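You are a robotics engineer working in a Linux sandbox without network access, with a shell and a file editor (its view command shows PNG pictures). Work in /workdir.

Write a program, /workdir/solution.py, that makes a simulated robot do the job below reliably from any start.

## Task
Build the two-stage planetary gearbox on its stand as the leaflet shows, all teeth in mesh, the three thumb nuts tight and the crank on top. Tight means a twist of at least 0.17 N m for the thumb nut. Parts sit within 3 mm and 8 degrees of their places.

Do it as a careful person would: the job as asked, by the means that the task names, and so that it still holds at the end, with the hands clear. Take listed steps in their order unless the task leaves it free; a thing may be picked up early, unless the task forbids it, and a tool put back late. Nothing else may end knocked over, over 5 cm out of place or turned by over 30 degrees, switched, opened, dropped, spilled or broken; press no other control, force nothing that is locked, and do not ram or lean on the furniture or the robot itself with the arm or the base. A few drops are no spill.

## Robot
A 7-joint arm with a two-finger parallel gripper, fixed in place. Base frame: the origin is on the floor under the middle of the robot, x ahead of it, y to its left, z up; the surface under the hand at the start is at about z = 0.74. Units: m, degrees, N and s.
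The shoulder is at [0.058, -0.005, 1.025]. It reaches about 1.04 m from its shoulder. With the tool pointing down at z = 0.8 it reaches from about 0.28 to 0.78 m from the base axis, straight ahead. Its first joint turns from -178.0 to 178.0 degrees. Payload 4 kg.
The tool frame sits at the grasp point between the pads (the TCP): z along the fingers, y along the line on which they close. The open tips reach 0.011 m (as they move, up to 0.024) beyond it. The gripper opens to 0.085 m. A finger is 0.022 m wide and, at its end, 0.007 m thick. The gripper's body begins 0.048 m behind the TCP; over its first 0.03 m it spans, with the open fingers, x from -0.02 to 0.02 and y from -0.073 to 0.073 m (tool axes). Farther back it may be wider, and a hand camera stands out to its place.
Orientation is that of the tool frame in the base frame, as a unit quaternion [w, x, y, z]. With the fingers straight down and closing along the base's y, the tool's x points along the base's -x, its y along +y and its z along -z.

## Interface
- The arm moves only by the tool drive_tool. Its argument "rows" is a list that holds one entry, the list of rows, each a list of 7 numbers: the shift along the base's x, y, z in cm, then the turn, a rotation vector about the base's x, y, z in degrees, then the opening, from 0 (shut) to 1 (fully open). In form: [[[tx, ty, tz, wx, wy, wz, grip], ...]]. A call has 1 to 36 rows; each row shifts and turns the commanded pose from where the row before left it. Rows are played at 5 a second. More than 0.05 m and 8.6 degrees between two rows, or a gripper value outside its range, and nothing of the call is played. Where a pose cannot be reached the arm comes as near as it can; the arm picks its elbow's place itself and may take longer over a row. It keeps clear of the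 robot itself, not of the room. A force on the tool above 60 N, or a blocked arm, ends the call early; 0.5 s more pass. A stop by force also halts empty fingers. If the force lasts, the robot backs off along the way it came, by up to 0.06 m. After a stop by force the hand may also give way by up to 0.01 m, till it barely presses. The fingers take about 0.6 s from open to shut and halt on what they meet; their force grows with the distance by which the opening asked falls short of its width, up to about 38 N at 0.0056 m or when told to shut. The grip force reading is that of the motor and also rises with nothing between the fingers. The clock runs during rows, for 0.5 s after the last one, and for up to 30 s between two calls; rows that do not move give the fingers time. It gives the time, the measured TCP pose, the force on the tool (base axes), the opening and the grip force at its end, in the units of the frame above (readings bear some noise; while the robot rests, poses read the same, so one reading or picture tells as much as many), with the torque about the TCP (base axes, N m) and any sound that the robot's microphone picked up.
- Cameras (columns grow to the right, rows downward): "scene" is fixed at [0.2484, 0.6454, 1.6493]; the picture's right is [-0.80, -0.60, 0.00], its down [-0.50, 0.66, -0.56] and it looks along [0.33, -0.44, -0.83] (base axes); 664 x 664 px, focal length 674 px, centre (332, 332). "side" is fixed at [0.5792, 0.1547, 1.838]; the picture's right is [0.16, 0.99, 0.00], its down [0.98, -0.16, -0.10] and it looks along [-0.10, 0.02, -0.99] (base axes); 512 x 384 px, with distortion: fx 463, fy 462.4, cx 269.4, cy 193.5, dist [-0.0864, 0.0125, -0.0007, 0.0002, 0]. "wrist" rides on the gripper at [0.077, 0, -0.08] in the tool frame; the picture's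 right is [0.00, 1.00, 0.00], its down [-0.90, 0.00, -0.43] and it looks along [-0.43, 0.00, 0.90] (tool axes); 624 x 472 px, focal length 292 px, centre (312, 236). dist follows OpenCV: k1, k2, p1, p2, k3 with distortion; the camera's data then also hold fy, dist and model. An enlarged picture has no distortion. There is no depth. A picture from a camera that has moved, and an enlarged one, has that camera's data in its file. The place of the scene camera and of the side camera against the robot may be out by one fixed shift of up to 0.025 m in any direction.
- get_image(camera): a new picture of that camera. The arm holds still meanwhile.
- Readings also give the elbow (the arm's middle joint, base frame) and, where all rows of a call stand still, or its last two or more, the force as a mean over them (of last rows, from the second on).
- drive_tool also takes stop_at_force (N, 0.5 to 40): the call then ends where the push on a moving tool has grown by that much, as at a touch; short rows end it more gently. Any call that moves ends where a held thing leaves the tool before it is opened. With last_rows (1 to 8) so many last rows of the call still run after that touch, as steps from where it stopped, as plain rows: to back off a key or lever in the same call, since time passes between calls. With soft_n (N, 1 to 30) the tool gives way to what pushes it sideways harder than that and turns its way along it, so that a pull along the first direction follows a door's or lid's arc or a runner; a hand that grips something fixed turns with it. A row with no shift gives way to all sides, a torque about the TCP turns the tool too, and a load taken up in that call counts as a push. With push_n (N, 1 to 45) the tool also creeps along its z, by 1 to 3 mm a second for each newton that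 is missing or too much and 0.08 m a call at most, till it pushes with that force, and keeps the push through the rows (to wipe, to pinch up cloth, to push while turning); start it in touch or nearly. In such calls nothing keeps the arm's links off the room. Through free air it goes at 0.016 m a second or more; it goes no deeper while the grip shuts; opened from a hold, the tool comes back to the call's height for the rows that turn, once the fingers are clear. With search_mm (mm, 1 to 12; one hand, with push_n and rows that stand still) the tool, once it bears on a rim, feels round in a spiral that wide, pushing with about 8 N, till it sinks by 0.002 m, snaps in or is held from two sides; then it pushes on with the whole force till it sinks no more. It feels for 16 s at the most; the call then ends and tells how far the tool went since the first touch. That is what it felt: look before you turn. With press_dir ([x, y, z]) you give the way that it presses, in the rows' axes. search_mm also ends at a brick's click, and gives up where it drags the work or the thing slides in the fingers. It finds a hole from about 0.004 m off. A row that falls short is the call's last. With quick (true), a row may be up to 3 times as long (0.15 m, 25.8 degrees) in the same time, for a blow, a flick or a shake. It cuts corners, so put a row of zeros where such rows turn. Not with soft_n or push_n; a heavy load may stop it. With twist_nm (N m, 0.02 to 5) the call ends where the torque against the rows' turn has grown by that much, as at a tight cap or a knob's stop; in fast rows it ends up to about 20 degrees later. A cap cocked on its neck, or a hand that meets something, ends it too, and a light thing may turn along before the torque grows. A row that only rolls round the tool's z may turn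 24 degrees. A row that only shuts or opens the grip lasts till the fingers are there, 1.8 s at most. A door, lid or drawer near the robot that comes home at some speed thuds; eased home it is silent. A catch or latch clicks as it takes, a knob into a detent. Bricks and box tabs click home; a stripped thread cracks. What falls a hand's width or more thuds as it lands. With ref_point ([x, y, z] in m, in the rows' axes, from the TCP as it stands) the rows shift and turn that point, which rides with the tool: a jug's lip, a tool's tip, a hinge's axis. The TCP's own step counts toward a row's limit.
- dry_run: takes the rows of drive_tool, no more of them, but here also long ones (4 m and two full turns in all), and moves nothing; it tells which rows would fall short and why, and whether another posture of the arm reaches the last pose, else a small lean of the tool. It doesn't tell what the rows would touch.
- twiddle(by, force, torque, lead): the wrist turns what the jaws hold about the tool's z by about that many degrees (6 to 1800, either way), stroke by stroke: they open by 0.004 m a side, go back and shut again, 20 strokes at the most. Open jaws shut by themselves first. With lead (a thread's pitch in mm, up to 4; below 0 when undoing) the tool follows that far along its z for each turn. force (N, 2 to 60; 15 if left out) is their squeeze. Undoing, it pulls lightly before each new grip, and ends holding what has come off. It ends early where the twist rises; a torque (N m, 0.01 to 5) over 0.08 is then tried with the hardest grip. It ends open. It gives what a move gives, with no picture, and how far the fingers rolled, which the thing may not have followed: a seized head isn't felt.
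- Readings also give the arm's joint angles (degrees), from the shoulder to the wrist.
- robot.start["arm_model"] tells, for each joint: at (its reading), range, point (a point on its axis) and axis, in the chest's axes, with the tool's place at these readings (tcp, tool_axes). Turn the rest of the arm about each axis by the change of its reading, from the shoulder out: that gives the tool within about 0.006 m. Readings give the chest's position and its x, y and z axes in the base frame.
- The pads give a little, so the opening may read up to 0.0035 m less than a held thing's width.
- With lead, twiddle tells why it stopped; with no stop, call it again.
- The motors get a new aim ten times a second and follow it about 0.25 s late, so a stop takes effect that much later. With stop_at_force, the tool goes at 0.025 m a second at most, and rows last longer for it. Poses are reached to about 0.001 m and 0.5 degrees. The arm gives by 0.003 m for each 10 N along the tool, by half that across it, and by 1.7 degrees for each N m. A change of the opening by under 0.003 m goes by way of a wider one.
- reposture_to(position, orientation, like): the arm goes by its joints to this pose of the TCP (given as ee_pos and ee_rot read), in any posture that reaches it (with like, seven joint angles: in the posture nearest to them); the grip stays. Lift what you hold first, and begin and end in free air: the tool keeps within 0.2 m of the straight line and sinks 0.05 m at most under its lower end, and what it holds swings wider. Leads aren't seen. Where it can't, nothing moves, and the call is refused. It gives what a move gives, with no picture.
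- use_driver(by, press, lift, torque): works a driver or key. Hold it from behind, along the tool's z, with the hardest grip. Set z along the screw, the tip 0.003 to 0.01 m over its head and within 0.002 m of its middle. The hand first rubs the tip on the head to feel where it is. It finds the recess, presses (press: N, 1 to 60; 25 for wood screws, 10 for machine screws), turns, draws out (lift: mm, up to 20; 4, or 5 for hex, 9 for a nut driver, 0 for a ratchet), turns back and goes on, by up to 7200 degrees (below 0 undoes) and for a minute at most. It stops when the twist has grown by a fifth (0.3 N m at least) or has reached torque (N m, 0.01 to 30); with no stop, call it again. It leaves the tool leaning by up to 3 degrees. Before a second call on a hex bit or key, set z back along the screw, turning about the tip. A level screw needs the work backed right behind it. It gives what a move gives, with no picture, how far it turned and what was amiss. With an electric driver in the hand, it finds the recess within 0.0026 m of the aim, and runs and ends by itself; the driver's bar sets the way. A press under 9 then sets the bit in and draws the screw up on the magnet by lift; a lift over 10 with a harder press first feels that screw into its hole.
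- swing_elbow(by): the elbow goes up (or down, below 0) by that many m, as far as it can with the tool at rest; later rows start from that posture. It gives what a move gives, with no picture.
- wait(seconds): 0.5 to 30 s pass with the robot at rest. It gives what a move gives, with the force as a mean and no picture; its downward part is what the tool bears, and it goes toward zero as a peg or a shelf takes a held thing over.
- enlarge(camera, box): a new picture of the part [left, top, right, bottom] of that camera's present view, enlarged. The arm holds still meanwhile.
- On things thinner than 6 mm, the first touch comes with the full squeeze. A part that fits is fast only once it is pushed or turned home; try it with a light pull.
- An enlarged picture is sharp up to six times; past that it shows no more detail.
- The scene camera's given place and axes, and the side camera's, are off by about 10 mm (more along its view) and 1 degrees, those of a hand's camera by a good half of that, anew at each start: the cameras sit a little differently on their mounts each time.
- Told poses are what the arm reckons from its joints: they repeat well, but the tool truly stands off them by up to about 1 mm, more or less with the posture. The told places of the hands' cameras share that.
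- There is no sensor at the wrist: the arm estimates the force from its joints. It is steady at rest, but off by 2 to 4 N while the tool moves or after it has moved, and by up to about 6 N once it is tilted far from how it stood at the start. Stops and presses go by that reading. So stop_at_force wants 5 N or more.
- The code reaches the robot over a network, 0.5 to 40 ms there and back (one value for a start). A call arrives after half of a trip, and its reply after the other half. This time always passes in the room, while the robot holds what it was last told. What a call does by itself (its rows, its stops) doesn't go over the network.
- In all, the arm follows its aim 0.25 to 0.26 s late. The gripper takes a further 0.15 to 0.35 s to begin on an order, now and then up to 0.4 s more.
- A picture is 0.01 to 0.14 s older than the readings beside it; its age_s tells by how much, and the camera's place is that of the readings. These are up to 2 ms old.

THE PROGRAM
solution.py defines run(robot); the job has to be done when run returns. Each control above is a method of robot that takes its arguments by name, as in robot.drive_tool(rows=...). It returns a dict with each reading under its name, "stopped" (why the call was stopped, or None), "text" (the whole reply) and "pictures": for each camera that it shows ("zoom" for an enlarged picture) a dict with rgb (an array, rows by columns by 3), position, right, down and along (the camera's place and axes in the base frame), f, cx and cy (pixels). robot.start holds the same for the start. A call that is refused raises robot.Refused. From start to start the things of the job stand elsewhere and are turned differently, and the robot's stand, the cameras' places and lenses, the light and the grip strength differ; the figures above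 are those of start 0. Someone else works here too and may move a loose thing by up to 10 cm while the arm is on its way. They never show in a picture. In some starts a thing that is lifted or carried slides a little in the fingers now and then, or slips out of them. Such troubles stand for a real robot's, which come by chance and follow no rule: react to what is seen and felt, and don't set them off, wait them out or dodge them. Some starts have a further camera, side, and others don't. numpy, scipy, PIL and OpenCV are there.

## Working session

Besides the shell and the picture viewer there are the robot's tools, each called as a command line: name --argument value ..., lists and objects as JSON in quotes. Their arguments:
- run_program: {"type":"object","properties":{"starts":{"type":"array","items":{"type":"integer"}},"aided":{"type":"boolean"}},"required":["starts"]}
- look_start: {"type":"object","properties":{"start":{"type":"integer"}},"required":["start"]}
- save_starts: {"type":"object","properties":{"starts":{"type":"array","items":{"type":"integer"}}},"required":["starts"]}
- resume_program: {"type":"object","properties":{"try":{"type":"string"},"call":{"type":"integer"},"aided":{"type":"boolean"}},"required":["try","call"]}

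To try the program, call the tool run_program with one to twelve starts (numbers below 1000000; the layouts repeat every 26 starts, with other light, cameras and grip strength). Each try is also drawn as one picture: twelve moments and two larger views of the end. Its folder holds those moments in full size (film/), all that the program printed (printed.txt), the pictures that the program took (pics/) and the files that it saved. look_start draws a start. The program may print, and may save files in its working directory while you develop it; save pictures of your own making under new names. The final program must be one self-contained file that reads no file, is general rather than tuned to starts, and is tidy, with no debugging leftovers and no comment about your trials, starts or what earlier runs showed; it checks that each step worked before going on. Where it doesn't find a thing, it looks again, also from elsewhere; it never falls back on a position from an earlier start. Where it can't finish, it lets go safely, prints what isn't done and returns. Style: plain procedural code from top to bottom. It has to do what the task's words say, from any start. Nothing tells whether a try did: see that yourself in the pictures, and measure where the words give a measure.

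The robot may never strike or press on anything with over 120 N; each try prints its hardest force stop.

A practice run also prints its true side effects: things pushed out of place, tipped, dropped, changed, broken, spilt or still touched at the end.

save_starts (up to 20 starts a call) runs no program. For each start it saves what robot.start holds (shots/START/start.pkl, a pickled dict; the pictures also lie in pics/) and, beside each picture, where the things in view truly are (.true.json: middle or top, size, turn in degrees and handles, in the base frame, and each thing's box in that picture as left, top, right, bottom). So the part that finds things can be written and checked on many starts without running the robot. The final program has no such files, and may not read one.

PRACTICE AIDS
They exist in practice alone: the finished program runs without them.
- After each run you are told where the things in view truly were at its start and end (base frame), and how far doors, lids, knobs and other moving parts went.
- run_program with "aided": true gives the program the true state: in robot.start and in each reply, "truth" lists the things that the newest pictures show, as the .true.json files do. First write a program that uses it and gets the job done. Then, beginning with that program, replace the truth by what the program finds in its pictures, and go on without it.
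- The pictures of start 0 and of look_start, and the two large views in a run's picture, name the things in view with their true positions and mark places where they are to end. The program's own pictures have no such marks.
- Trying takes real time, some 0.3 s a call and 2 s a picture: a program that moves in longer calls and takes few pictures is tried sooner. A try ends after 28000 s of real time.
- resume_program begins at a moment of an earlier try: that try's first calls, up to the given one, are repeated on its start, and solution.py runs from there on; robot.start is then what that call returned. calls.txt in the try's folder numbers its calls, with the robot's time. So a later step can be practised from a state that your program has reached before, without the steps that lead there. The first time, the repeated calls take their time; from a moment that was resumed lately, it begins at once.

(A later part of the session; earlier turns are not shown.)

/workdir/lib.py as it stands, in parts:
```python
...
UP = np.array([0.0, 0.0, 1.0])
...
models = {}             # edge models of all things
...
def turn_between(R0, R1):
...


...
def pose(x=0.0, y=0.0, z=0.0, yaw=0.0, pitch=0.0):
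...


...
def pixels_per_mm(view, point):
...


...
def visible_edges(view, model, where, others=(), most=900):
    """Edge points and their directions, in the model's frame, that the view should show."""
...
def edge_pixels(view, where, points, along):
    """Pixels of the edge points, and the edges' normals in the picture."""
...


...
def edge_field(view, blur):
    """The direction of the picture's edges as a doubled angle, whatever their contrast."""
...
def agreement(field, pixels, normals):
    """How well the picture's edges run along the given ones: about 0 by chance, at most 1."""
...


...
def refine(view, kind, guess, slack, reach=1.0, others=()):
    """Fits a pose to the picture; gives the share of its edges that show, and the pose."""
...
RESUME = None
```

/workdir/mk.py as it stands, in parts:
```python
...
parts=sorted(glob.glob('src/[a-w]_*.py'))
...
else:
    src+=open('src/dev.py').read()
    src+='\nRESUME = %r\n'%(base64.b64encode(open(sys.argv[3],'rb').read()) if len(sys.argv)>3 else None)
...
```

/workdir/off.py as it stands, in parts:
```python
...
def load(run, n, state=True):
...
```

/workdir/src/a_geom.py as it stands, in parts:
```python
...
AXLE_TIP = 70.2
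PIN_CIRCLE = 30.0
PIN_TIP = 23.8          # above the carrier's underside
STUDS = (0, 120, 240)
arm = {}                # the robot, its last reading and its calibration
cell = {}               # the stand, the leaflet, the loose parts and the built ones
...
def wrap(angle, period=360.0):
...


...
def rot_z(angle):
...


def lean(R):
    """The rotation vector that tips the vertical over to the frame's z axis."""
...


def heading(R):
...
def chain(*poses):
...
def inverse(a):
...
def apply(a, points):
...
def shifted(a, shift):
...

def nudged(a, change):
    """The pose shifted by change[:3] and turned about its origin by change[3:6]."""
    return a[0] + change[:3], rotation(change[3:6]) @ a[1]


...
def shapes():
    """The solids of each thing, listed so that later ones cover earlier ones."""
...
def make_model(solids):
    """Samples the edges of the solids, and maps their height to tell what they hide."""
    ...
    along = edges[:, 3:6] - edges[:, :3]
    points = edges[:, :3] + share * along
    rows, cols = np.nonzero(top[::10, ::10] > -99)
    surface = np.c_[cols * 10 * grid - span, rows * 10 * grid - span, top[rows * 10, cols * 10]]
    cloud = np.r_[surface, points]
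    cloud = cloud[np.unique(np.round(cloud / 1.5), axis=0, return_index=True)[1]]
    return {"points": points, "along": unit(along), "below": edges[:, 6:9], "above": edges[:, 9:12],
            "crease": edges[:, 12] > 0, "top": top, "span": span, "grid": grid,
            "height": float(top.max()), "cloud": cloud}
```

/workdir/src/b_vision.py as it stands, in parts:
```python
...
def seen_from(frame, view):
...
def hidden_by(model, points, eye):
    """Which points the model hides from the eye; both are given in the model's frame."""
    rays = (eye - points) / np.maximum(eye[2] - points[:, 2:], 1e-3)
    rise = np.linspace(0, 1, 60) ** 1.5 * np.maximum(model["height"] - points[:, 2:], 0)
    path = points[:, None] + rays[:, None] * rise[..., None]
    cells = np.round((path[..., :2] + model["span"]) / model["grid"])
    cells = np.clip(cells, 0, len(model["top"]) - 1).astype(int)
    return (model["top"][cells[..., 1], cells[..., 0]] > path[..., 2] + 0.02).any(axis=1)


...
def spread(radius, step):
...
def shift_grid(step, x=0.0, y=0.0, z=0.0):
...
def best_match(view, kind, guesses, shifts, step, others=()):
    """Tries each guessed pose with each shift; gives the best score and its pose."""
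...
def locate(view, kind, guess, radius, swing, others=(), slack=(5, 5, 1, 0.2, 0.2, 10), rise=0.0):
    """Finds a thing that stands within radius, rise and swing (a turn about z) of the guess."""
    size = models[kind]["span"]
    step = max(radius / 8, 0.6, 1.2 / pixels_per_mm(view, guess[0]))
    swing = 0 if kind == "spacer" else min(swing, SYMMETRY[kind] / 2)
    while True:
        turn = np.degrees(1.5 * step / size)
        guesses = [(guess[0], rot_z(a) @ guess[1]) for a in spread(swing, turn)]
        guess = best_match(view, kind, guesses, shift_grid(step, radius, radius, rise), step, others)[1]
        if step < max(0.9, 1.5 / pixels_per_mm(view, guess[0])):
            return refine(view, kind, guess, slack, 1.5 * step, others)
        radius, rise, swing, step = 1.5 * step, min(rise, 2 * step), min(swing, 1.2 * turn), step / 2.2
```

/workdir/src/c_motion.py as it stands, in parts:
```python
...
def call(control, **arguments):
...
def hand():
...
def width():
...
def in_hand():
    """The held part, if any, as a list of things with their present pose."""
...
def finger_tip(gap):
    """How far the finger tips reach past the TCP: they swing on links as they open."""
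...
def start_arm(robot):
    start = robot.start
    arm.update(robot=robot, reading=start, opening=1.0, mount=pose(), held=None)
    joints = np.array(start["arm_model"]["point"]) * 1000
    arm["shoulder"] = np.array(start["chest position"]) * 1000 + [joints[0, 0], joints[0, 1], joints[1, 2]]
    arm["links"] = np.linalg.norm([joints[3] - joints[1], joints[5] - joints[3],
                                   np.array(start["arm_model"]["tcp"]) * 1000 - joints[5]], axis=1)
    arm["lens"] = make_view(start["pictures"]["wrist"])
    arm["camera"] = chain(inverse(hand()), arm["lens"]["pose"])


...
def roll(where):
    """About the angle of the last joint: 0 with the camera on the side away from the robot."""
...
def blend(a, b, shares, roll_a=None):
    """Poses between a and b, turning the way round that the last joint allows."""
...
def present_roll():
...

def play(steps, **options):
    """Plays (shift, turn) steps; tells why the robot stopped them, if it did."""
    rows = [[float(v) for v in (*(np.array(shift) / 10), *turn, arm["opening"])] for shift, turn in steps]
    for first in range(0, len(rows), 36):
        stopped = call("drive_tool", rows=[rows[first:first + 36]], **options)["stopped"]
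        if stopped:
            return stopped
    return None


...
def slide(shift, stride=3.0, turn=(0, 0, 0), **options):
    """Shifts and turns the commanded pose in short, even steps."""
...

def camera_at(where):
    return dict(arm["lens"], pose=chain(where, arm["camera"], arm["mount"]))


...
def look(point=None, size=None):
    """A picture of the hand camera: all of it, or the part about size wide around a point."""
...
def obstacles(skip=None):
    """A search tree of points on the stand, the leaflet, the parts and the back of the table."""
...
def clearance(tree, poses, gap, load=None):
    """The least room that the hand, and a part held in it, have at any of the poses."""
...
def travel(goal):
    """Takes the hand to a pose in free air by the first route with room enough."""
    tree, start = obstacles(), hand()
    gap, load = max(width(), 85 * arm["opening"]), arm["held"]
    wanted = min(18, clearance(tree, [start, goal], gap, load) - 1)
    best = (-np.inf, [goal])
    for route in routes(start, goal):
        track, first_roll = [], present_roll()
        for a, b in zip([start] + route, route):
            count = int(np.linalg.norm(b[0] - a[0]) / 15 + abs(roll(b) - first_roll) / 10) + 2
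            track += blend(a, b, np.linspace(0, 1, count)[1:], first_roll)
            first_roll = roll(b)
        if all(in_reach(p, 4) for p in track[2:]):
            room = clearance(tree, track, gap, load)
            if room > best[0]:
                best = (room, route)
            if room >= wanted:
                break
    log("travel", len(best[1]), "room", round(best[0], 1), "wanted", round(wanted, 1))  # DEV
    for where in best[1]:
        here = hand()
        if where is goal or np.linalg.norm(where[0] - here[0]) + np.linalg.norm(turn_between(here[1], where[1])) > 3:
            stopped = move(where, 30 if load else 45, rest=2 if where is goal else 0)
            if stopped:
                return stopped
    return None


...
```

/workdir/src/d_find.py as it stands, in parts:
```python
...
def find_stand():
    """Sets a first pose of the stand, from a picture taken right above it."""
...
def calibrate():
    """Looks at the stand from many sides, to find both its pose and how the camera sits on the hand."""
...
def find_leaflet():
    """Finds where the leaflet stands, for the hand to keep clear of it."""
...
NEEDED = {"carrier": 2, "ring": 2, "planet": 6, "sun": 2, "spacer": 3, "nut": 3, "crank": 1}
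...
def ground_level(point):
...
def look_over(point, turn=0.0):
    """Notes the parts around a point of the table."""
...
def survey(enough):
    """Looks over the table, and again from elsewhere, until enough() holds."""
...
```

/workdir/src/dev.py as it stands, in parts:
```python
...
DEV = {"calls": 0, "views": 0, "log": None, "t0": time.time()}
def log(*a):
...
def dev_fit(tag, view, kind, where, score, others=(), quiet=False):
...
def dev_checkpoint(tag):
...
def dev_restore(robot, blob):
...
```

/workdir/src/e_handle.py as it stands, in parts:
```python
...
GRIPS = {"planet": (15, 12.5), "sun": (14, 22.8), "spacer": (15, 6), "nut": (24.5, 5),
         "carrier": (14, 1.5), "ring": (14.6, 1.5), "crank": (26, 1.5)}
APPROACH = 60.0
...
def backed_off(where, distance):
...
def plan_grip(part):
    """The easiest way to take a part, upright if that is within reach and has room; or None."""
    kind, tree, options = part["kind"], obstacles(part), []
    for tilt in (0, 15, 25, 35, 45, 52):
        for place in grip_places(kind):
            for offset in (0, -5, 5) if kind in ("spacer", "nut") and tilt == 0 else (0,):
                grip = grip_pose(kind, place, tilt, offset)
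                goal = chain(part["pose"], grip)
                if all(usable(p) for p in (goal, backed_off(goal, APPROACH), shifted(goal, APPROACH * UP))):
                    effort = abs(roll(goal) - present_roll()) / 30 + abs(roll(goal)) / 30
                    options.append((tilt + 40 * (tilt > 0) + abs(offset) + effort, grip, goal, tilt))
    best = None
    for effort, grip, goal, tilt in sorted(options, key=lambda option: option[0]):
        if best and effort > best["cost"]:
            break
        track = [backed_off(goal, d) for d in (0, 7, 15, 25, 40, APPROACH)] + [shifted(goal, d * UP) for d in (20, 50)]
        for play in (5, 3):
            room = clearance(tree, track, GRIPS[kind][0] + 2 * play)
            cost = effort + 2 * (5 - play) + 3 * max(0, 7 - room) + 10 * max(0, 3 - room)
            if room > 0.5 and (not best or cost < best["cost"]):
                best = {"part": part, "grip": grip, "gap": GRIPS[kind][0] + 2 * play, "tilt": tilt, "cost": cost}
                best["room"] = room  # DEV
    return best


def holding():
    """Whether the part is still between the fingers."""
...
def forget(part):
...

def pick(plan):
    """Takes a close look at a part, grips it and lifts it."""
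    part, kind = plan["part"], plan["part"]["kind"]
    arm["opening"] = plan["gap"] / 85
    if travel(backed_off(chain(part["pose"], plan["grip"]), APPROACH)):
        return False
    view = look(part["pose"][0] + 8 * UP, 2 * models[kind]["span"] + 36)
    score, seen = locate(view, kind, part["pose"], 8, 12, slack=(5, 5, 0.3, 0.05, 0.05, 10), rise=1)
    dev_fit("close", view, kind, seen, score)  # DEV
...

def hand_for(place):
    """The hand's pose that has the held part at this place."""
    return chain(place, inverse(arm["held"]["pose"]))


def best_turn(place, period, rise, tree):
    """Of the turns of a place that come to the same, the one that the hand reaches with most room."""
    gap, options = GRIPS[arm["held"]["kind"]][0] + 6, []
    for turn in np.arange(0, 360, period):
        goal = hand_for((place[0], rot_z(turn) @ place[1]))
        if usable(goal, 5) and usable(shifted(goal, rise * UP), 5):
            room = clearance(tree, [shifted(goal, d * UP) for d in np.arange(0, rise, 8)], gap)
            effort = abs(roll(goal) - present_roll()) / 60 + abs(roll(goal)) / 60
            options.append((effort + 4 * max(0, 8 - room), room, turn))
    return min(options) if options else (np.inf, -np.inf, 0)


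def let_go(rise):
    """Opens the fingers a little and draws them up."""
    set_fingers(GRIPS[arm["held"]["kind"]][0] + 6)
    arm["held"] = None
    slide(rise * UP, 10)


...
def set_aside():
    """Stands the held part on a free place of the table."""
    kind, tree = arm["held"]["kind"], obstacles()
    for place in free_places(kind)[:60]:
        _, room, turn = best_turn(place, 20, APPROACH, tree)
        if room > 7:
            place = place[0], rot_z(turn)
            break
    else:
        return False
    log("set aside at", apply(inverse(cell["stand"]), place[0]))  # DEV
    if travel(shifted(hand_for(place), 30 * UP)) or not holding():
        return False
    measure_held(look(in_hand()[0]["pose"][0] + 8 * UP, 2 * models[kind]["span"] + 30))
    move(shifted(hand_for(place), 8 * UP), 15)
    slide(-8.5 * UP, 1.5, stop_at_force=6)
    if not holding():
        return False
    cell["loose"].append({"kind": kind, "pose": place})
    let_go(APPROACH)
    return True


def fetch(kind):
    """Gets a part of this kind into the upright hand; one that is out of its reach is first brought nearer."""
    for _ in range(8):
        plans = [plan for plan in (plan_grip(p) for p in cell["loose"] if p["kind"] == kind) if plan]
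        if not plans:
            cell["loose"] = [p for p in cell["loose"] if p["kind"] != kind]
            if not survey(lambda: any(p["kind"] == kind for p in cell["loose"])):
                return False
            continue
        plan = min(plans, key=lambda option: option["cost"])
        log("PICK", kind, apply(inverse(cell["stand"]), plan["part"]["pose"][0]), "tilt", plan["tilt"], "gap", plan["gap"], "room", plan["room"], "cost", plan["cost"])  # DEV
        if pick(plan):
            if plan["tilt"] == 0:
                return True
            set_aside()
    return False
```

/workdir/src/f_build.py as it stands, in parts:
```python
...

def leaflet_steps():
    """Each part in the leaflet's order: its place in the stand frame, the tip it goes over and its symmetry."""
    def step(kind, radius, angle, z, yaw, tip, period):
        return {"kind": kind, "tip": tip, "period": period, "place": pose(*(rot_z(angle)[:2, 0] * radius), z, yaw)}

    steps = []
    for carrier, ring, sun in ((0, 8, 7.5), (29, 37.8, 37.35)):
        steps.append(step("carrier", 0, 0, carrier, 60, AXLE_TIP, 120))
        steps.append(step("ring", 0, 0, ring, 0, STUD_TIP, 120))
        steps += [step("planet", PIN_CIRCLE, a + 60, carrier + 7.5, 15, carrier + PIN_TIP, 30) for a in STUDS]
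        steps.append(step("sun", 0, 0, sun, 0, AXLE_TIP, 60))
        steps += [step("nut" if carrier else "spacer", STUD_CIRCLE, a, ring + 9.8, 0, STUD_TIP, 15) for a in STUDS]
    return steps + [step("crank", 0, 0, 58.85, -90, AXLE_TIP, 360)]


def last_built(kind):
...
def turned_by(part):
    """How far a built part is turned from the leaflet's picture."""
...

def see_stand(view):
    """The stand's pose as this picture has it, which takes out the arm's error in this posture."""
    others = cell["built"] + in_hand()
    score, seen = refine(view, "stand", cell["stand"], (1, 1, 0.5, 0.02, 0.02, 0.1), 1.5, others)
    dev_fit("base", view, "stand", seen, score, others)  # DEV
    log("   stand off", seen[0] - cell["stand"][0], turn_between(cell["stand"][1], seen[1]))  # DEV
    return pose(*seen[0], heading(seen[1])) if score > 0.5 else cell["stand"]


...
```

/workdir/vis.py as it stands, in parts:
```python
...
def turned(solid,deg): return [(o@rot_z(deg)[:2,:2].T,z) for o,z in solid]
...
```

```bash
cd /workdir && export OMP_NUM_THREADS=1 OPENBLAS_NUM_THREADS=1 && awk '{printf "%s %s %s %s %s | ",$1,$3,$4,$5,$6} NR%3==0{print ""}' runs/007_start7/trace.txt | sed -n '15,17p;28,31p;36,38p;48,51p'; cat > tmp/t.py <<'E'
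import sys; sys.path.insert(0,'.')
from off import *
run='runs/007_start7'
import re
for l in open(run+'/log.txt'):
    m=re.match(r'\[(\d+) .*fit (close|built|spot) sun \S+ \[(.*?)\] yaw (\S+)',l)
    if m:
        v=load(run,int(m[1])); p=np.array(m[3].split(),float); y=float(m[4]); out=[]
        for t in (0,30):
            sc,w=refine(v,'sun',pose(*p,y+t),(2,2,.3,.1,.1,3),.6)
            pts,al=visible_edges(v,models['sun'],w); k=(pts[:,2]>21.6)&(np.hypot(*pts[:,:2].T)>4)
            u,nn=edge_pixels(v,w,pts[k],al[k]); out.append((round(sc,2),round(float(agreement(edge_field(v,.8),u,nn)[0]),2)))
        print(m[1],m[2],round(pixels_per_mm(v,p),1),out)
E
python3 tmp/t.py
```

```text
65 122.7 [0.614, 0.2201, 0.8746] | 67 124.4 [0.6159, 0.2209, 0.853] | 68 125.9 [0.616, 0.2205, 0.8439] | 
69 129.6 [0.6163, 0.2205, 0.7969] | 70 131.1 [0.6165, 0.2206, 0.7961] | 71 133.2 [0.6162, 0.2205, 0.8685] | 
73 136.1 [0.65, -0.0391, 0.8361] | 75 137.9 [0.6501, -0.039, 0.795] | 76 138.9 [0.6504, -0.0401, 0.7956] | 
111 187.4 [0.5843, 0.2711, 0.826] | 112 188.9 [0.5838, 0.2713, 0.8176] | 113 190.2 [0.5834, 0.2707, 0.807] | 
114 191.8 [0.5844, 0.2713, 0.8069] | 115 193.7 [0.5835, 0.2714, 0.869] | 117 197.3 [0.6332, 0.0233, 0.8692] | 
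118 199.1 [0.7507, 0.023, 0.8354] | 120 200.8 [0.7497, 0.0221, 0.7958] | 121 201.7 [0.7489, 0.023, 0.7948] | 
122 202.6 [0.7497, 0.0222, 0.7951] | 123 204.1 [0.7492, 0.0233, 0.7757] | 124 205.8 [0.7493, 0.0228, 0.7762] | 
140 228.0 [0.4993, -0.0762, 0.8067] | 141 228.9 [0.4981, -0.076, 0.8057] | 142 230.4 [0.4989, -0.0758, 0.7872] | 
143 231.9 [0.4989, -0.0758, 0.7872] | 144 233.8 [0.4988, -0.0761, 0.847] | 145 237.7 [0.6151, 0.2701, 0.9055] | 
147 239.6 [0.6152, 0.27, 0.8828] | 148 240.5 [0.6145, 0.2711, 0.8831] | 149 241.4 [0.6161, 0.271, 0.8829] | 
182 290.4 [0.4326, 0.4278, 0.7702] | 183 292.3 [0.4323, 0.429, 0.8306] | 184 296.0 [0.5817, 0.3288, 0.8781] | 
186 297.5 [0.5807, 0.3295, 0.857] | 187 298.4 [0.5793, 0.3303, 0.857] | 188 299.3 [0.5806, 0.3297, 0.856] | 
189 300.8 [0.5804, 0.3296, 0.8472] | 190 303.9 [0.5806, 0.3295, 0.8112] | 191 305.4 [0.5806, 0.3295, 0.8112] | 
192 307.1 [0.5801, 0.3293, 0.869] | 194 310.2 [0.4223, 0.4864, 0.8298] | 196 311.9 [0.4236, 0.4859, 0.7967] | 
22 spot 1.3 [(0.88, 0.66), (0.86, 0.42)]
26 spot 1.6 [(0.78, 0.66), (0.73, 0.4)]
32 spot 1.5 [(0.83, 0.45), (0.85, 0.57)]
138 close 6.1 [(0.94, 0.82), (0.84, 0.24)]
155 built 3.8 [(0.83, 0.4), (0.75, 0.12)]
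359 close 6.1 [(0.84, 0.26), (0.94, 0.81)]
375 built 3.8 [(0.8, 0.28), (0.87, 0.76)]
```

```bash
cd /workdir && cat > src/x_acc.py <<'E'


def run(robot):
    start_arm(robot)
    cmd = [hand()]
    def go(target, stride, rest, tag, **o):
        a = cmd[0]
        n = int(max(np.linalg.norm(target[0] - a[0]) / stride, np.linalg.norm(turn_between(a[1], target[1])) / 8)) + 1
        tr = blend(a, target, np.linspace(0, 1, n + 1))
        play([(b[0] - a[0], turn_between(a[1], b[1])) for a, b in zip(tr, tr[1:])] + [(np.zeros(3), np.zeros(3))] * rest, **o)
        cmd[0] = target
        return "%s %s %s" % (tag, np.round(hand()[0] - target[0], 1), np.round(turn_between(target[1], hand()[1]), 1))
    for x, y, yaw in ((560, 100, 100), (500, -200, 0), (640, 150, -40), (420, 250, 60), (600, 0, 20), (700, -100, 30)):
        out = [go(pose(x, y, 930, yaw), 40, 1, "far"), go(pose(x, y, 930, yaw), 40, 1, "wait"), go(pose(x + 0.5, y - 0.7, 908, yaw), 10, 1, "down"),
               go(pose(x + 0.5, y - 0.7, 908, yaw), 10, 1, "wait"), go(pose(x + 0.5, y - 0.7, 908, yaw), 10, 5, "wait"), go(pose(x + 0.5, y - 0.7, 902, yaw), 2, 0, "slow", stop_at_force=12),
               go(pose(x + 0.5, y - 0.7, 896, yaw), 2, 0, "slow", stop_at_force=12), go(pose(x + 0.5, y - 0.7, 876, yaw), 3, 0, "slow", stop_at_force=12)]
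        log(" | ".join(out))
    for nm in (0.1, 0.15, 0.2, 0.3):
        log(nm, [slide(np.zeros(3), turn=a * UP, twist_nm=nm) for a in (-30, 30, -30, 30)])
E
python3 mk.py dev x_acc.py
```

```text
(no output)
```

run_program --starts '[7,3]'

```text
start 7: the program ran to its end; ended at 118 s after 64 calls; force stops 0; side effects: none; picture: runs/010_start7/film.png
truly, at the start (base frame, m): planet gear middle [0.55, 0.579, 0.75], turned -81.0 degrees; planet gear middle [0.691, 0.587, 0.75], turned 78.0 degrees; planet gear middle [0.792, 0.576, 0.75], turned 134.0 degrees; planet carrier middle [0.511, 0.409, 0.752], turned 2.0 degrees; sun gear middle [0.424, 0.606, 0.755], turned -100.0 degrees; ring gear middle [0.64, 0.451, 0.745], turned 10.0 degrees; planet gear middle [0.461, 0.011, 0.75], turned -108.0 degrees; planet gear middle [0.65, -0.04, 0.75], turned -5.0 degrees; planet gear middle [0.749, 0.022, 0.75], turned 152.0 degrees; planet carrier middle [0.662, -0.125, 0.752], turned 18.0 degrees; sun gear middle [0.498, -0.076, 0.755], turned -69.0 degrees; ring gear middle [0.604, 0.084, 0.745], turned -101.0 degrees; spacer middle [0.433, 0.429, 0.75], turned -153.0 degrees; spacer middle [0.424, 0.486, 0.75], turned 55.0 degrees; spacer middle [0.454, 0.154, 0.75], turned 12.0 degrees; crank middle [0.493, 0.501, 0.757], turned 116.0 degrees
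truly, at the end (base frame, m): planet gear middle [0.55, 0.579, 0.75], turned -81.0 degrees; planet gear middle [0.691, 0.587, 0.75], turned 78.0 degrees; planet gear middle [0.792, 0.576, 0.75], turned 134.0 degrees; planet carrier middle [0.511, 0.409, 0.752], turned 2.0 degrees; sun gear middle [0.424, 0.606, 0.755], turned -100.0 degrees; ring gear middle [0.64, 0.451, 0.745], turned 10.0 degrees; planet gear middle [0.461, 0.011, 0.75], turned -108.0 degrees; planet gear middle [0.65, -0.04, 0.75], turned -5.0 degrees; planet gear middle [0.749, 0.022, 0.75], turned 152.0 degrees; planet carrier middle [0.662, -0.125, 0.752], turned 18.0 degrees; sun gear middle [0.498, -0.076, 0.755], turned -69.0 degrees; ring gear middle [0.604, 0.084, 0.745], turned -101.0 degrees; spacer middle [0.433, 0.429, 0.75], turned -153.0 degrees; spacer middle [0.424, 0.486, 0.75], turned 55.0 degrees; spacer middle [0.454, 0.154, 0.75], turned 12.0 degrees; crank middle [0.493, 0.501, 0.757], turned 116.0 degrees

start 3: the program crashed; ended at 0 s after 1 calls; force stops 0; side effects: none; picture: runs/010_start3/film.png
truly, at the start (base frame, m): planet gear middle [0.738, 0.291, 0.75], turned -9.0 degrees; planet gear middle [0.606, 0.293, 0.75], turned 168.0 degrees; planet gear middle [0.675, 0.303, 0.75], turned -32.0 degrees; planet carrier middle [0.432, 0.116, 0.752], turned -107.0 degrees; sun gear middle [0.513, 0.361, 0.755], turned 93.0 degrees; ring gear middle [0.565, 0.149, 0.745], turned 88.0 degrees; planet gear middle [0.475, -0.371, 0.75], turned 26.0 degrees; planet gear middle [0.477, -0.449, 0.75], turned 138.0 degrees; planet gear middle [0.585, -0.399, 0.75], turned 121.0 degrees; planet carrier middle [0.402, -0.232, 0.752], turned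 -100.0 degrees; sun gear middle [0.677, -0.331, 0.755], turned 116.0 degrees; ring gear middle [0.545, -0.213, 0.745], turned -84.0 degrees; spacer middle [0.493, 0.26, 0.75], turned -67.0 degrees; spacer middle [0.662, 0.237, 0.75], turned -110.0 degrees; spacer middle [0.4, -0.003, 0.75], turned -153.0 degrees; crank middle [0.434, 0.313, 0.757], turned -53.0 degrees
truly, at the end (base frame, m): planet gear middle [0.738, 0.291, 0.75], turned -9.0 degrees; planet gear middle [0.606, 0.293, 0.75], turned 168.0 degrees; planet gear middle [0.675, 0.303, 0.75], turned -32.0 degrees; planet carrier middle [0.432, 0.116, 0.752], turned -107.0 degrees; sun gear middle [0.513, 0.361, 0.755], turned 93.0 degrees; ring gear middle [0.565, 0.149, 0.745], turned 88.0 degrees; planet gear middle [0.475, -0.371, 0.75], turned 26.0 degrees; planet gear middle [0.477, -0.449, 0.75], turned 138.0 degrees; planet gear middle [0.585, -0.399, 0.75], turned 121.0 degrees; planet carrier middle [0.402, -0.232, 0.752], turned -100.0 degrees; sun gear middle [0.677, -0.331, 0.755], turned 116.0 degrees; ring gear middle [0.545, -0.213, 0.745], turned -84.0 degrees; spacer middle [0.493, 0.26, 0.75], turned -67.0 degrees; spacer middle [0.662, 0.237, 0.75], turned -110.0 degrees; spacer middle [0.4, -0.003, 0.75], turned -153.0 degrees; crank middle [0.434, 0.313, 0.757], turned -53.0 degrees
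Traceback (most recent call last):
  File "solution.py", line 1261, in run
    out = [go(pose(x, y, 930, yaw), 40, 1, "far"), go(pose(x, y, 930, yaw), 40, 1, "wait"), go(pose(x + 0.5, y - 0.7, 908, yaw), 10, 1, "down"),
           ~~^^^^^^^^^^^^^^^^^^^^^^^^^^^^^^^^^^^^
  File "solution.py", line 1257, in go
    play([(b[0] - a[0], turn_between(a[1], b[1])) for a, b in zip(tr, tr[1:])] + [(np.zeros(3), np.zeros(3))] * rest, **o)
    ~~~~^^^^^^^^^^^^^^^^^^^^^^^^^^^^^^^^^^^^^^^^^^^^^^^^^^^^^^^^^^^^^^^^^^^^^^^^^^^^^^^^^^^^^^^^^^^^^^^^^^^^^^^^^^^^^^^^^^
  File "solution.py", line 489, in play
    stopped = call("drive_tool", rows=[rows[first:first + 36]], **options)["stopped"]
              ~~~~^^^^^^^^^^^^^^^^^^^^^^^^^^^^^^^^^^^^^^^^^^^^^^^^^^^^^^^^
  File "solution.py", line 409, in call
    reply = getattr(arm["robot"], control)(**arguments)
Refused: row 1 steps farther than a row can; nothing moved
```

```bash
cd /workdir && cat runs/010_start*/log.txt | grep -v ' ! ' | sed 's/  */ /g' | cut -c1-400
```

```text
[8 12.1] far [ 0.1 -0.1 -0.8] [-0.2 0.1 -0.2] | wait [-0.1 -0.2 -0.4] [-0.2 0.1 -0. ] | down [-0.2 0. -0.4] [-0.2 0.1 -0. ] | wait [-0.1 0. 0. ] [-0.2 0.1 -0. ] | wait [-0.1 0. -0.1] [-0.2 0.1 -0. ] | slow [ 0.3 0. -0.4] [-0.2 0.1 -0. ] | slow [-0.2 -0.2 -0.1] [-0.2 0.1 -0. ] | slow [ 0.2 -0.2 -0.6] [-0.2 0.1 -0. ]
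[16 24.7] far [-1.1 -0.6 0.2] [ 0.1 -0.3 0. ] | wait [-1.1 -0.1 0. ] [ 0.1 -0.2 0.1] | down [-0.5 0. -0.6] [ 0.1 -0.2 0.1] | wait [-0.4 -0.1 -0.2] [ 0.1 -0.3 0.1] | wait [-0.5 0. -0.3] [ 0.1 -0.2 0.1] | slow [-0.3 0. -0.2] [ 0.1 -0.2 0.1] | slow [-0.5 -0.2 0.3] [ 0.1 -0.2 0.1] | slow [-0.8 0.5 -0.2] [ 0.1 -0.2 0.1]
[24 36.7] far [-0.8 0.9 -0.6] [0.2 0.2 0. ] | wait [-0.7 0.2 -0.5] [0.2 0.2 0. ] | down [-0.7 0.2 -0.3] [0.2 0.2 0. ] | wait [-0.6 0.2 0.1] [0.2 0.2 0. ] | wait [-0.7 0.2 0. ] [0.2 0.2 0. ] | slow [-0.1 0.7 -0.3] [0.2 0.2 0. ] | slow [-0.2 0.5 0. ] [0.2 0.2 0. ] | slow [-0.3 1. -0.8] [0.2 0.2 0. ]
[32 49.3] far [-0.8 -0.2 0.2] [-0.1 -0.3 0. ] | wait [-0.6 -0.3 0. ] [ 0. -0.3 -0.1] | down [-1.1 0.5 0.2] [ 0. -0.3 -0.1] | wait [-1.1 0.5 0.4] [ 0. -0.3 -0.1] | wait [-1.1 0.5 0.3] [ 0. -0.3 -0.1] | slow [-0.9 0.5 0.4] [ 0. -0.3 -0.1] | slow [-0.5 -0. 0.2] [ 0. -0.3 -0.1] | slow [-0.4 -0.2 -0.4] [ 0. -0.3 -0.1]
[40 61.1] far [-1. -0.8 0.3] [ 0.2 -0.1 -0.2] | wait [-1.1 -0.5 0.5] [ 0.2 -0.1 -0.1] | down [-0.5 -0.1 0.6] [ 0.2 -0.1 -0.1] | wait [-0.5 -0.2 0.8] [ 0.2 -0.1 -0.1] | wait [-0.5 -0.1 0.7] [ 0.2 -0.1 -0.1] | slow [-1. -0.1 0.4] [ 0.2 -0.1 -0.1] | slow [-0.8 -0.1 0.1] [ 0.2 -0.1 -0.1] | slow [-0.6 -0.3 0.1] [ 0.2 -0.1 -0.1]
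[48 72.0] far [-0.8 -0.3 0.6] [ 0.1 -0.1 0. ] | wait [-1. 0.1 0.2] [ 0.1 -0.1 0. ] | down [-0.5 0.3 0.2] [ 0.1 -0.1 0. ] | wait [-0.4 0.4 0.6] [ 0.1 -0.1 0. ] | wait [-0.4 0.4 0.4] [ 0.1 -0.1 0. ] | slow [-0.6 0.5 0.2] [ 0.1 -0.1 0. ] | slow [-0.3 0.3 0.1] [0.2 0.1 0. ] | slow [-1.1 -0.1 -0.4] [0.1 0. 0. ]
[52 83.3] 0.1 [None, None, None, 'stopped in row 7: the torque grew by the amount asked; the commanded pose is now the measured one']
[56 95.3] 0.15 [None, None, None, 'stopped in row 5: the torque grew by the amount asked; the commanded pose is now the measured one']
[60 107.0] 0.2 [None, None, None, None]
[64 117.8] 0.3 [None, None, None, None]
```

```bash
cd /workdir && export OMP_NUM_THREADS=1 OPENBLAS_NUM_THREADS=1 && python3 - <<'E'
def sub(p, a, b):
    s=open(p).read(); assert a in s, (p, a); open(p,'w').write(s.replace(a,b))
def between(p, a, b, new):
    s=open(p).read(); i=s.index(a); j=s.index(b,i) if b else len(s); open(p,'w').write(s[:i]+new+s[j:])

sub('src/a_geom.py','''"height": float(top.max()), "cloud": cloud}''','''"low": float(points[:, 2].min()), "height": float(top.max()), "cloud": cloud}''')
sub('src/b_vision.py','''    rise = np.linspace(0, 1, 60) ** 1.5 * np.maximum(model["height"] - points[:, 2:], 0)
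''','''    first, last = (np.maximum(model[level] - points[:, 2:], 0) for level in ("low", "height"))
    rise = first + np.linspace(0, 1, 60) ** 1.5 * (last - first)
''')
s=open('src/b_vision.py').read()
s+='''

def hexagon_checked(view, where):
    """A sun's teeth look the same every 30 degrees; its hexagon tells which turn is the true one."""
    def shown(option):
        points, along = visible_edges(view, models["sun"], option)
        top = points[:, 2] > 22
        return agreement(field, *edge_pixels(view, option, points[top], along[top]))[0] if top.sum() > 9 else 0

    field = edge_field(view, 0.8)
    return max([where, turned(where, 30)], key=shown)
'''
open('src/b_vision.py','w').write(s)
sub('src/b_vision.py','guesses = [(guess[0], rot_z(a) @ guess[1]) for a in spread(swing, turn)]','guesses = [turned(guess, a) for a in spread(swing, turn)]')
sub('src/a_geom.py','''def nudged(a, change):''','''def turned(a, angle):
    return a[0], rot_z(angle) @ a[1]


def nudged(a, change):''')

p='src/c_motion.py'
sub(p,'''    arm["lens"] = make_view''','''    arm["aim"] = hand()
    arm["lens"] = make_view''')
between(p,'def play(','def camera_at','''def play(track, **options):
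    """Takes the hand through the poses, five a second; tells why the robot stopped it, if it did."""
    for first in range(0, len(track), 36):
        poses = [arm["aim"]] + track[first:first + 36]
        rows = [[float(v) for v in (*(b[0] - a[0]) / 10, *turn_between(a[1], b[1]), arm["opening"])]
                for a, b in zip(poses, poses[1:])]
        stopped = call("drive_tool", rows=[rows], **options)["stopped"]
        # The hand rests a little off its aim; part of that lasts, and part is chance.
        off = np.r_[hand()[0] - poses[-1][0], turn_between(poses[-1][1], hand()[1])]
        arm["aim"] = nudged(poses[-1], off * (1 if stopped or np.linalg.norm(off) > 5 else 0.4))
        if stopped:
            return stopped
    return None


def move(target, stride=40.0, rest=1, swing=7.5, **options):
    """Moves the hand in a straight line, easing in and out; stride and swing limit each step."""
    track = blend(arm["aim"], target, np.linspace(0, 1, 9), present_roll())
    turn = sum(np.linalg.norm(turn_between(a[1], b[1])) for a, b in zip(track, track[1:]))
    count = int(max(np.linalg.norm(target[0] - arm["aim"][0]) / stride, turn / swing)) + 1
    shares = np.r_[np.arange(count) + 0.5, count] / count if count > 1 else [1]
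    return play(blend(arm["aim"], target, shares, present_roll()) + [target] * rest, **options)


def lift(rise, stride=12.0):
    return move(shifted(arm["aim"], rise * UP), stride, rest=0)


def set_fingers(gap):
    arm["opening"] = float(np.clip(gap / 85, 0, 1))
    play([arm["aim"]] * 3)


''')
sub(p,'rest=2 if where is goal else 0','rest=1 if where is goal else 0')

p='src/e_handle.py'
sub(p,'''        for play in (5, 3):
            room = clearance(tree, track, GRIPS[kind][0] + 2 * play)
            cost = effort + 2 * (5 - play) + 3 * max(0, 7 - room) + 10 * max(0, 3 - room)
            if room > 0.5 and (not best or cost < best["cost"]):
                best = {"part": part, "grip": grip, "gap": GRIPS[kind][0] + 2 * play, "tilt": tilt, "cost": cost}
''','''        for spare in (10, 6):
            room = clearance(tree, track, GRIPS[kind][0] + spare)
            cost = effort + 10 - spare + 3 * max(0, 7 - room) + 10 * max(0, 3 - room)
            if room > 0.5 and (not best or cost < best["cost"]):
                best = {"part": part, "grip": grip, "gap": GRIPS[kind][0] + spare, "cost": cost}
                best["tilt"] = tilt  # DEV
''')
between(p,'def pick(','def hand_for','''def close_on(part, goal):
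    """Lowers the open fingers around a part and shuts them; tells whether they hold it."""
    kind, opening = part["kind"], arm["opening"]
    stopped = move(backed_off(goal, models[kind]["height"] - GRIPS[kind][1] + 8), 15)
    if not (stopped or move(goal, 4, rest=0, stop_at_force=8)):
        log("   at grip", apply(inverse(goal), hand()[0]), turn_between(goal[1], hand()[1]))  # DEV
        where = chain(inverse(hand()), part["pose"])
        where[0][1] = apply(inverse(goal), part["pose"][0])[1]
        set_fingers(0)
        arm["held"] = {"kind": kind, "pose": where}
        log("   gripped", width(), arm["reading"]["contact_force"])  # DEV
        if holding():
            return True
        set_fingers(85 * opening)
    move(backed_off(goal, APPROACH), 15)
    return False


def pick(plan):
    """Takes a close look at a part, grips it and lifts it."""
    part, kind = plan["part"], plan["part"]["kind"]
    arm["opening"] = plan["gap"] / 85
    if travel(backed_off(chain(part["pose"], plan["grip"]), APPROACH)):
        return False
    view = look(part["pose"][0] + 8 * UP, 2 * models[kind]["span"] + 36)
    score, seen = locate(view, kind, part["pose"], 8, 12, slack=(5, 5, 0.3, 0.05, 0.05, 10), rise=1)
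    dev_fit("close", view, kind, seen, score)  # DEV
    log("   moved", seen[0] - part["pose"][0], "level", seen[0][2] - ground_level(seen[0]))  # DEV
    if score > 0.65:
        seen = hexagon_checked(view, seen) if kind == "sun" else seen
        shift = np.linalg.norm(seen[0] - part["pose"][0])
        turn = np.linalg.norm(turn_between(seen[1], part["pose"][1]))
        part["pose"] = pose(*seen[0], heading(seen[1]))
        if shift > 5 or turn > 15:
            return False
        if close_on(part, chain(part["pose"], plan["grip"])):
            forget(part)
            lift(APPROACH)
            if holding():
                return True
    forget(part)
    look_over(part["pose"][0])
    return False


def measure_held(view):
    """Finds how the part sits between the fingers now: as it was gripped, unless it shows to have slid."""
    kind, before = arm["held"]["kind"], arm["held"]["pose"]
    view = seen_from(hand(), view)
    pads = 3 - finger_tip(width())
    tipped = [chain(pose(z=pads, pitch=a), pose(z=-pads), before) for a in spread(24, 4)]
    near = best_match(view, kind, [before], shift_grid(0.4, 3, 1.6), 0.4)[1]
    far = best_match(view, kind, tipped, shift_grid(0.8, 10, 1, 8), 0.8)[1]
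    score, seen = max((refine(view, kind, guess, (5, 2, 5, 2, 5, 5), 1.2) for guess in (near, far)),
                      key=lambda fit: fit[0])
    log("   free", score, seen[0] - before[0], turn_between(before[1], seen[1]))  # DEV
    if abs(seen[0][2] - before[0][2]) < 1.5 and seen[1][:, 2] @ before[1][:, 2] > np.cos(np.radians(2.5)):
        score, seen = refine(view, kind, near, (1, 1, 0.15, 0.5, 0.5, 3), 0.8)
    dev_fit("held", view, kind, seen, score)  # DEV
    log("   in hand", seen[0] - before[0], turn_between(before[1], seen[1]))  # DEV
    if score > 0.5:
        arm["held"]["pose"] = seen


def sits_well():
    """Whether the held part is upright, at the right height and, if it is a nut, in the middle."""
    kind, where = arm["held"]["kind"], arm["held"]["pose"]
    gap, height = GRIPS[kind]
    tips = apply(inverse(where), [0, 0, -finger_tip(gap)])
    return (np.linalg.norm(lean(where[1])) < 3 and -1.5 < tips[2] - height < 3
            and (kind != "nut" or np.hypot(*tips[:2]) < 2))


''')
sub(p,'goal = hand_for((place[0], rot_z(turn) @ place[1]))','goal = hand_for(turned(place, turn))')
sub(p,'''    slide(rise * UP, 10)
''','''    lift(rise)
''')
sub(p,'''            place = place[0], rot_z(turn)
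''','''            place = turned(place, turn)
''')
sub(p,'''    move(shifted(hand_for(place), 8 * UP), 15)
    slide(-8.5 * UP, 1.5, stop_at_force=6)
''','''    move(shifted(hand_for(place), 7 * UP), 15, rest=0)
    move(shifted(hand_for(place), -0.5 * UP), 2, rest=0, stop_at_force=6)
''')
sub(p,'''            if plan["tilt"] == 0:
''','''            if sits_well():
''')

p='src/f_build.py'
between(p,'def see_stand',None,'''def anchor(view):
    """Shifts a view so that it shows the stand at its known place; gives the arm's error in this posture."""
    others = cell["built"] + in_hand()
    score, seen = locate(view, "stand", cell["stand"], 2.5, 0, others, (2, 2, 0.5, 0.02, 0.02, 0.1))
    dev_fit("base", view, "stand", seen, score, others)  # DEV
    error = seen[0] - cell["stand"][0] if score > 0.6 else np.zeros(3)
    log("   stand off", error)  # DEV
    view["pose"] = shifted(view["pose"], -error)
    return error


def all_but(part):
    return [p for p in cell["built"] if p is not part] + in_hand() + [{"kind": "stand", "pose": cell["stand"]}]


def follow(view, part):
    """Updates the pose of a built part that has play, if enough of it shows."""
    kind, others = part["kind"], all_but(part)
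    if len(visible_edges(view, models[kind], part["pose"], others)[0]) > 100:
        score, seen = locate(view, kind, part["pose"], 1.5, 4, others, (1, 1, 0.15, 0.3, 0.3, 3))
        dev_fit("follow", view, kind, seen, score, others)  # DEV
        if score > 0.65:
            part["pose"] = hexagon_checked(view, seen) if kind == "sun" else seen


def seat(step):
    """Where a part has to go as things stand now, and by how much it has to be turned to mesh."""
    place, kind, phase = chain(cell["stand"], step["place"]), step["kind"], 0.0
    carrier, sun = last_built("carrier"), last_built("sun")
    if kind == "planet":
        pins = apply(carrier["pose"], [(*rot_z(a)[:2, 0] * PIN_CIRCLE, PIN_TIP - 4) for a in STUDS])
        place[0][:2] = pins[np.linalg.norm(pins - place[0], axis=1).argmin(), :2]
        phase = wrap(-2 * turned_by(carrier), 30)
    elif kind == "sun":
        phase = wrap(4 * turned_by(carrier), 60)
    elif kind in ("carrier", "crank") and sun:
        phase = turned_by(sun)
    return place, phase


def thread_on(step):
    """Lowers the held part over its pin and onto its place; a nut only as far as its thread."""
    kind = step["kind"]
    place = seat(step)[0]
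    entry = step["tip"] - step["place"][0][2]
    depth, force = (NUT_TRAVEL - 1, 6) if kind == "nut" else (0, 12)
    above = max(AXLE_TIP + 14 - step["place"][0][2], entry + 25)
    _, room, turn = best_turn(place, step["period"], above, obstacles())
    goal = hand_for(turned(place, turn))
    log("PLACE", kind, "room", room, "roll", roll(goal), "heading", wrap(heading(goal[1]) - heading(cell["stand"][1])))  # DEV
    if np.isinf(room) or travel(shifted(goal, above * UP)):
        return False
    for x, y, twist in ((0, 0, 0), (0, 0, 0), (1, 0, 9), (-0.5, 0.9, -9), (-0.5, -0.9, 15)):
        if holding() and abs(hand()[0][2] - goal[0][2] - entry - 25) > 3:
            move(shifted(goal, (entry + 25) * UP), 12)
        if not holding():
            return False
        view = look(place[0] + (entry + 15) * UP, 170 if kind == "ring" else 120)
        measure_held(view)
        if not sits_well():
            break
        error = anchor(view)
        if kind in ("planet", "sun"):
            follow(view, last_built("carrier"))
        place, phase = seat(step)
        place = turned(shifted(place, error + [x, y, 0]), turn)
        phase += 0 if kind == "ring" else twist
        goal = hand_for(turned(place, phase))
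        move(shifted(goal, (entry + 3) * UP), 12)
        log("   above", hand()[0] - goal[0], turn_between(goal[1], hand()[1]), "phase", phase, arm["reading"]["contact_force"])  # DEV
        if not (holding() and move(shifted(goal, (entry - 5) * UP), 2, rest=0, stop_at_force=force)) and holding():
            move(shifted(goal, depth * UP), 1 if kind == "nut" else 3, rest=0, stop_at_force=force)
        log("   down", hand()[0] - goal[0], turn_between(goal[1], hand()[1]), arm["reading"]["contact_force"], arm["reading"]["ft_torque"])  # DEV
        if holding() and hand()[0][2] - goal[0][2] < depth + 2.5:
            if kind in ("sun", "carrier", "crank") and abs(phase) > 1.5:
                move(hand_for(place), rest=0, swing=3, twist_nm=0.3)
            return holding()
    lift(goal[0][2] + above - hand()[0][2])
    return False


def height_over_seat(view, part):
    """How high above its place a part on its pin shows to be; infinite if it doesn't show there."""
    kind, others = part["kind"], all_but(part)
    place = chain(cell["stand"], part["step"]["place"])[0]
    guess = pose(*part["pose"][0][:2], place[2] + 9, heading(part["pose"][1]))
    guesses = [turned(guess, a) for a in spread({"nut": 12, "spacer": 0, "ring": 0}.get(kind, 6), 3)]
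    found = best_match(view, kind, guesses, shift_grid(0.6, 1.2, 1.2, 11), 0.6, others)[1]
    score, seen = refine(view, kind, found, (1, 1, 2, 0.5, 0.5, 5), 1.0, others)
    dev_fit("built", view, kind, seen, score, others)  # DEV
    log("SEATED", kind, score, apply(inverse(cell["stand"]), seen[0]) - part["step"]["place"][0], "lean", np.linalg.norm(lean(seen[1])))  # DEV
    if score < 0.6:
        return np.inf
    part["pose"] = seen
    return seen[0][2] - place[2]


def screw_down(part):
    """Turns a nut down its stud until it is tight."""
    arm["held"] = None
    for _ in range(8):
        stopped = call("twiddle", by=1800, lead=1.0, torque=NUT_TORQUE)["stopped"]
        arm.update(aim=hand(), opening=width() / 85)
        view = look(part["pose"][0] + 8 * UP, 100)
        error = anchor(view)
        height = height_over_seat(view, part)
        if np.isinf(height):
            return False
        stud = chain(cell["stand"], part["step"]["place"])[0] + error
        move(pose(*(stud + (height + GRIPS["nut"][1] + finger_tip(GRIPS["nut"][0])) * UP), heading(hand()[1])), 5)
        if stopped and height < 2.5:
            dev_torque(part)  # DEV
            return True
    return False


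def install(step):
    """Fetches a part, fits it and looks whether it sits; tries anew if it doesn't."""
    kind = step["kind"]
    for _ in range(6):
        if not (holding() or fetch(kind)):
            return False
        if not thread_on(step):
            if holding():
                set_aside()
            continue
        part, grip = dict(in_hand()[0], step=step), inverse(arm["held"]["pose"])
        cell["built"].append(part)
        clear = max(45, AXLE_TIP + 12 - step["place"][0][2] - GRIPS[kind][1])
        if kind == "nut":
            tight = screw_down(part)
            lift(clear)
            return tight
        let_go(clear)
        view = look(part["pose"][0] + 8 * UP, 170 if kind == "ring" else 120)
        anchor(view)
        height = height_over_seat(view, part)
        if height < 3.5:
            part["pose"][0][2] -= height
            follow(view, last_built("carrier") if kind == "planet" else part)
            log("   turned", turned_by(part), turned_by(last_built("carrier")))  # DEV
            return True
        cell["built"].pop()
        if np.isfinite(height) and close_on(part, chain(part["pose"], grip)):
            lift(AXLE_TIP + 14 - step["place"][0][2], 6)
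    return False
''')
sub(p,'''def leaflet_steps():''','''NUT_TRAVEL = 7.0        # from the start of the thread to the ring
NUT_TORQUE = 0.4        # N m, with a margin for the wrist's rough estimate


def leaflet_steps():''')
open('src/dev.py','a').write('''
def dev_torque(part):
    if sum(p["kind"] == "nut" for p in cell["built"]) < 3 or not TORQUE_TEST: return
    def yaw():
        view = look(part["pose"][0] + 12 * UP, 45)
        part["pose"] = locate(view, "nut", part["pose"], 1.5, 12, (), (0.3, 0.3, 2, 0.3, 0.3, 8), 2)[1]
        return round(heading(part["pose"][1]), 1)
    for nm in (0.25, 0.4, 0.55, 0.7):
        y0 = yaw(); h = heading(hand()[1]); set_fingers(0)
        s = move(turned(arm["aim"], -24), rest=0, swing=2, twist_nm=nm)
        t = arm["reading"]["ft_torque"][2]; h1 = heading(hand()[1]); set_fingers(34)
        log("TORQUE", nm, bool(s), "hand", h1 - h, "nut", yaw() - y0, "reading", t)
TORQUE_TEST = True
''')
E
cat > src/w_run.py <<'E'


# ---------------------------------------------------------------- the job

def prepare():
    """Finds the stand, the leaflet and the parts."""
    if not (find_stand() and (calibrate() or calibrate())):
        return False
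    find_leaflet()
    survey(lambda: all(count(kind) >= needed for kind, needed in NEEDED.items()))
    log("survey", {k: count(k) for k in NEEDED})  # DEV
    corners = apply(cell["stand"], [(x, y, 0) for x in (-90, 90) for y in (-105, 105)])
    places = [*corners, *(part["pose"][0] for part in cell["loose"])]
    cell["field"] = cv2.convexHull(np.float32(places)[:, :2].copy())
    dev_checkpoint("survey")  # DEV
    return True


def withdraw():
    """Puts down what the hand still holds, and takes the hand clear of the work."""
    if holding():
        set_aside()
    travel(chain(cell["stand"], pose(-120, 0, 220, -90)))


def run(robot):
    models.update({kind: make_model(solids) for kind, solids in shapes().items()})
    cell.update(loose=[], built=[])
    steps = leaflet_steps()
    if RESUME:  # DEV
        dev_restore(robot, RESUME)  # DEV
        steps = steps[len(cell["built"]):]  # DEV
    else:  # DEV
        start_arm(robot)
    if RESUME or prepare():
        while steps and install(steps[0]):
            dev_checkpoint(steps[0]["kind"])  # DEV
            steps.pop(0)
        withdraw()
    print("Not done: " + ", ".join(step["kind"] for step in steps) if steps else "The gearbox is built.")
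E
python3 mk.py dev - && python3 -c "import solution"
```

```text
(no output)
```

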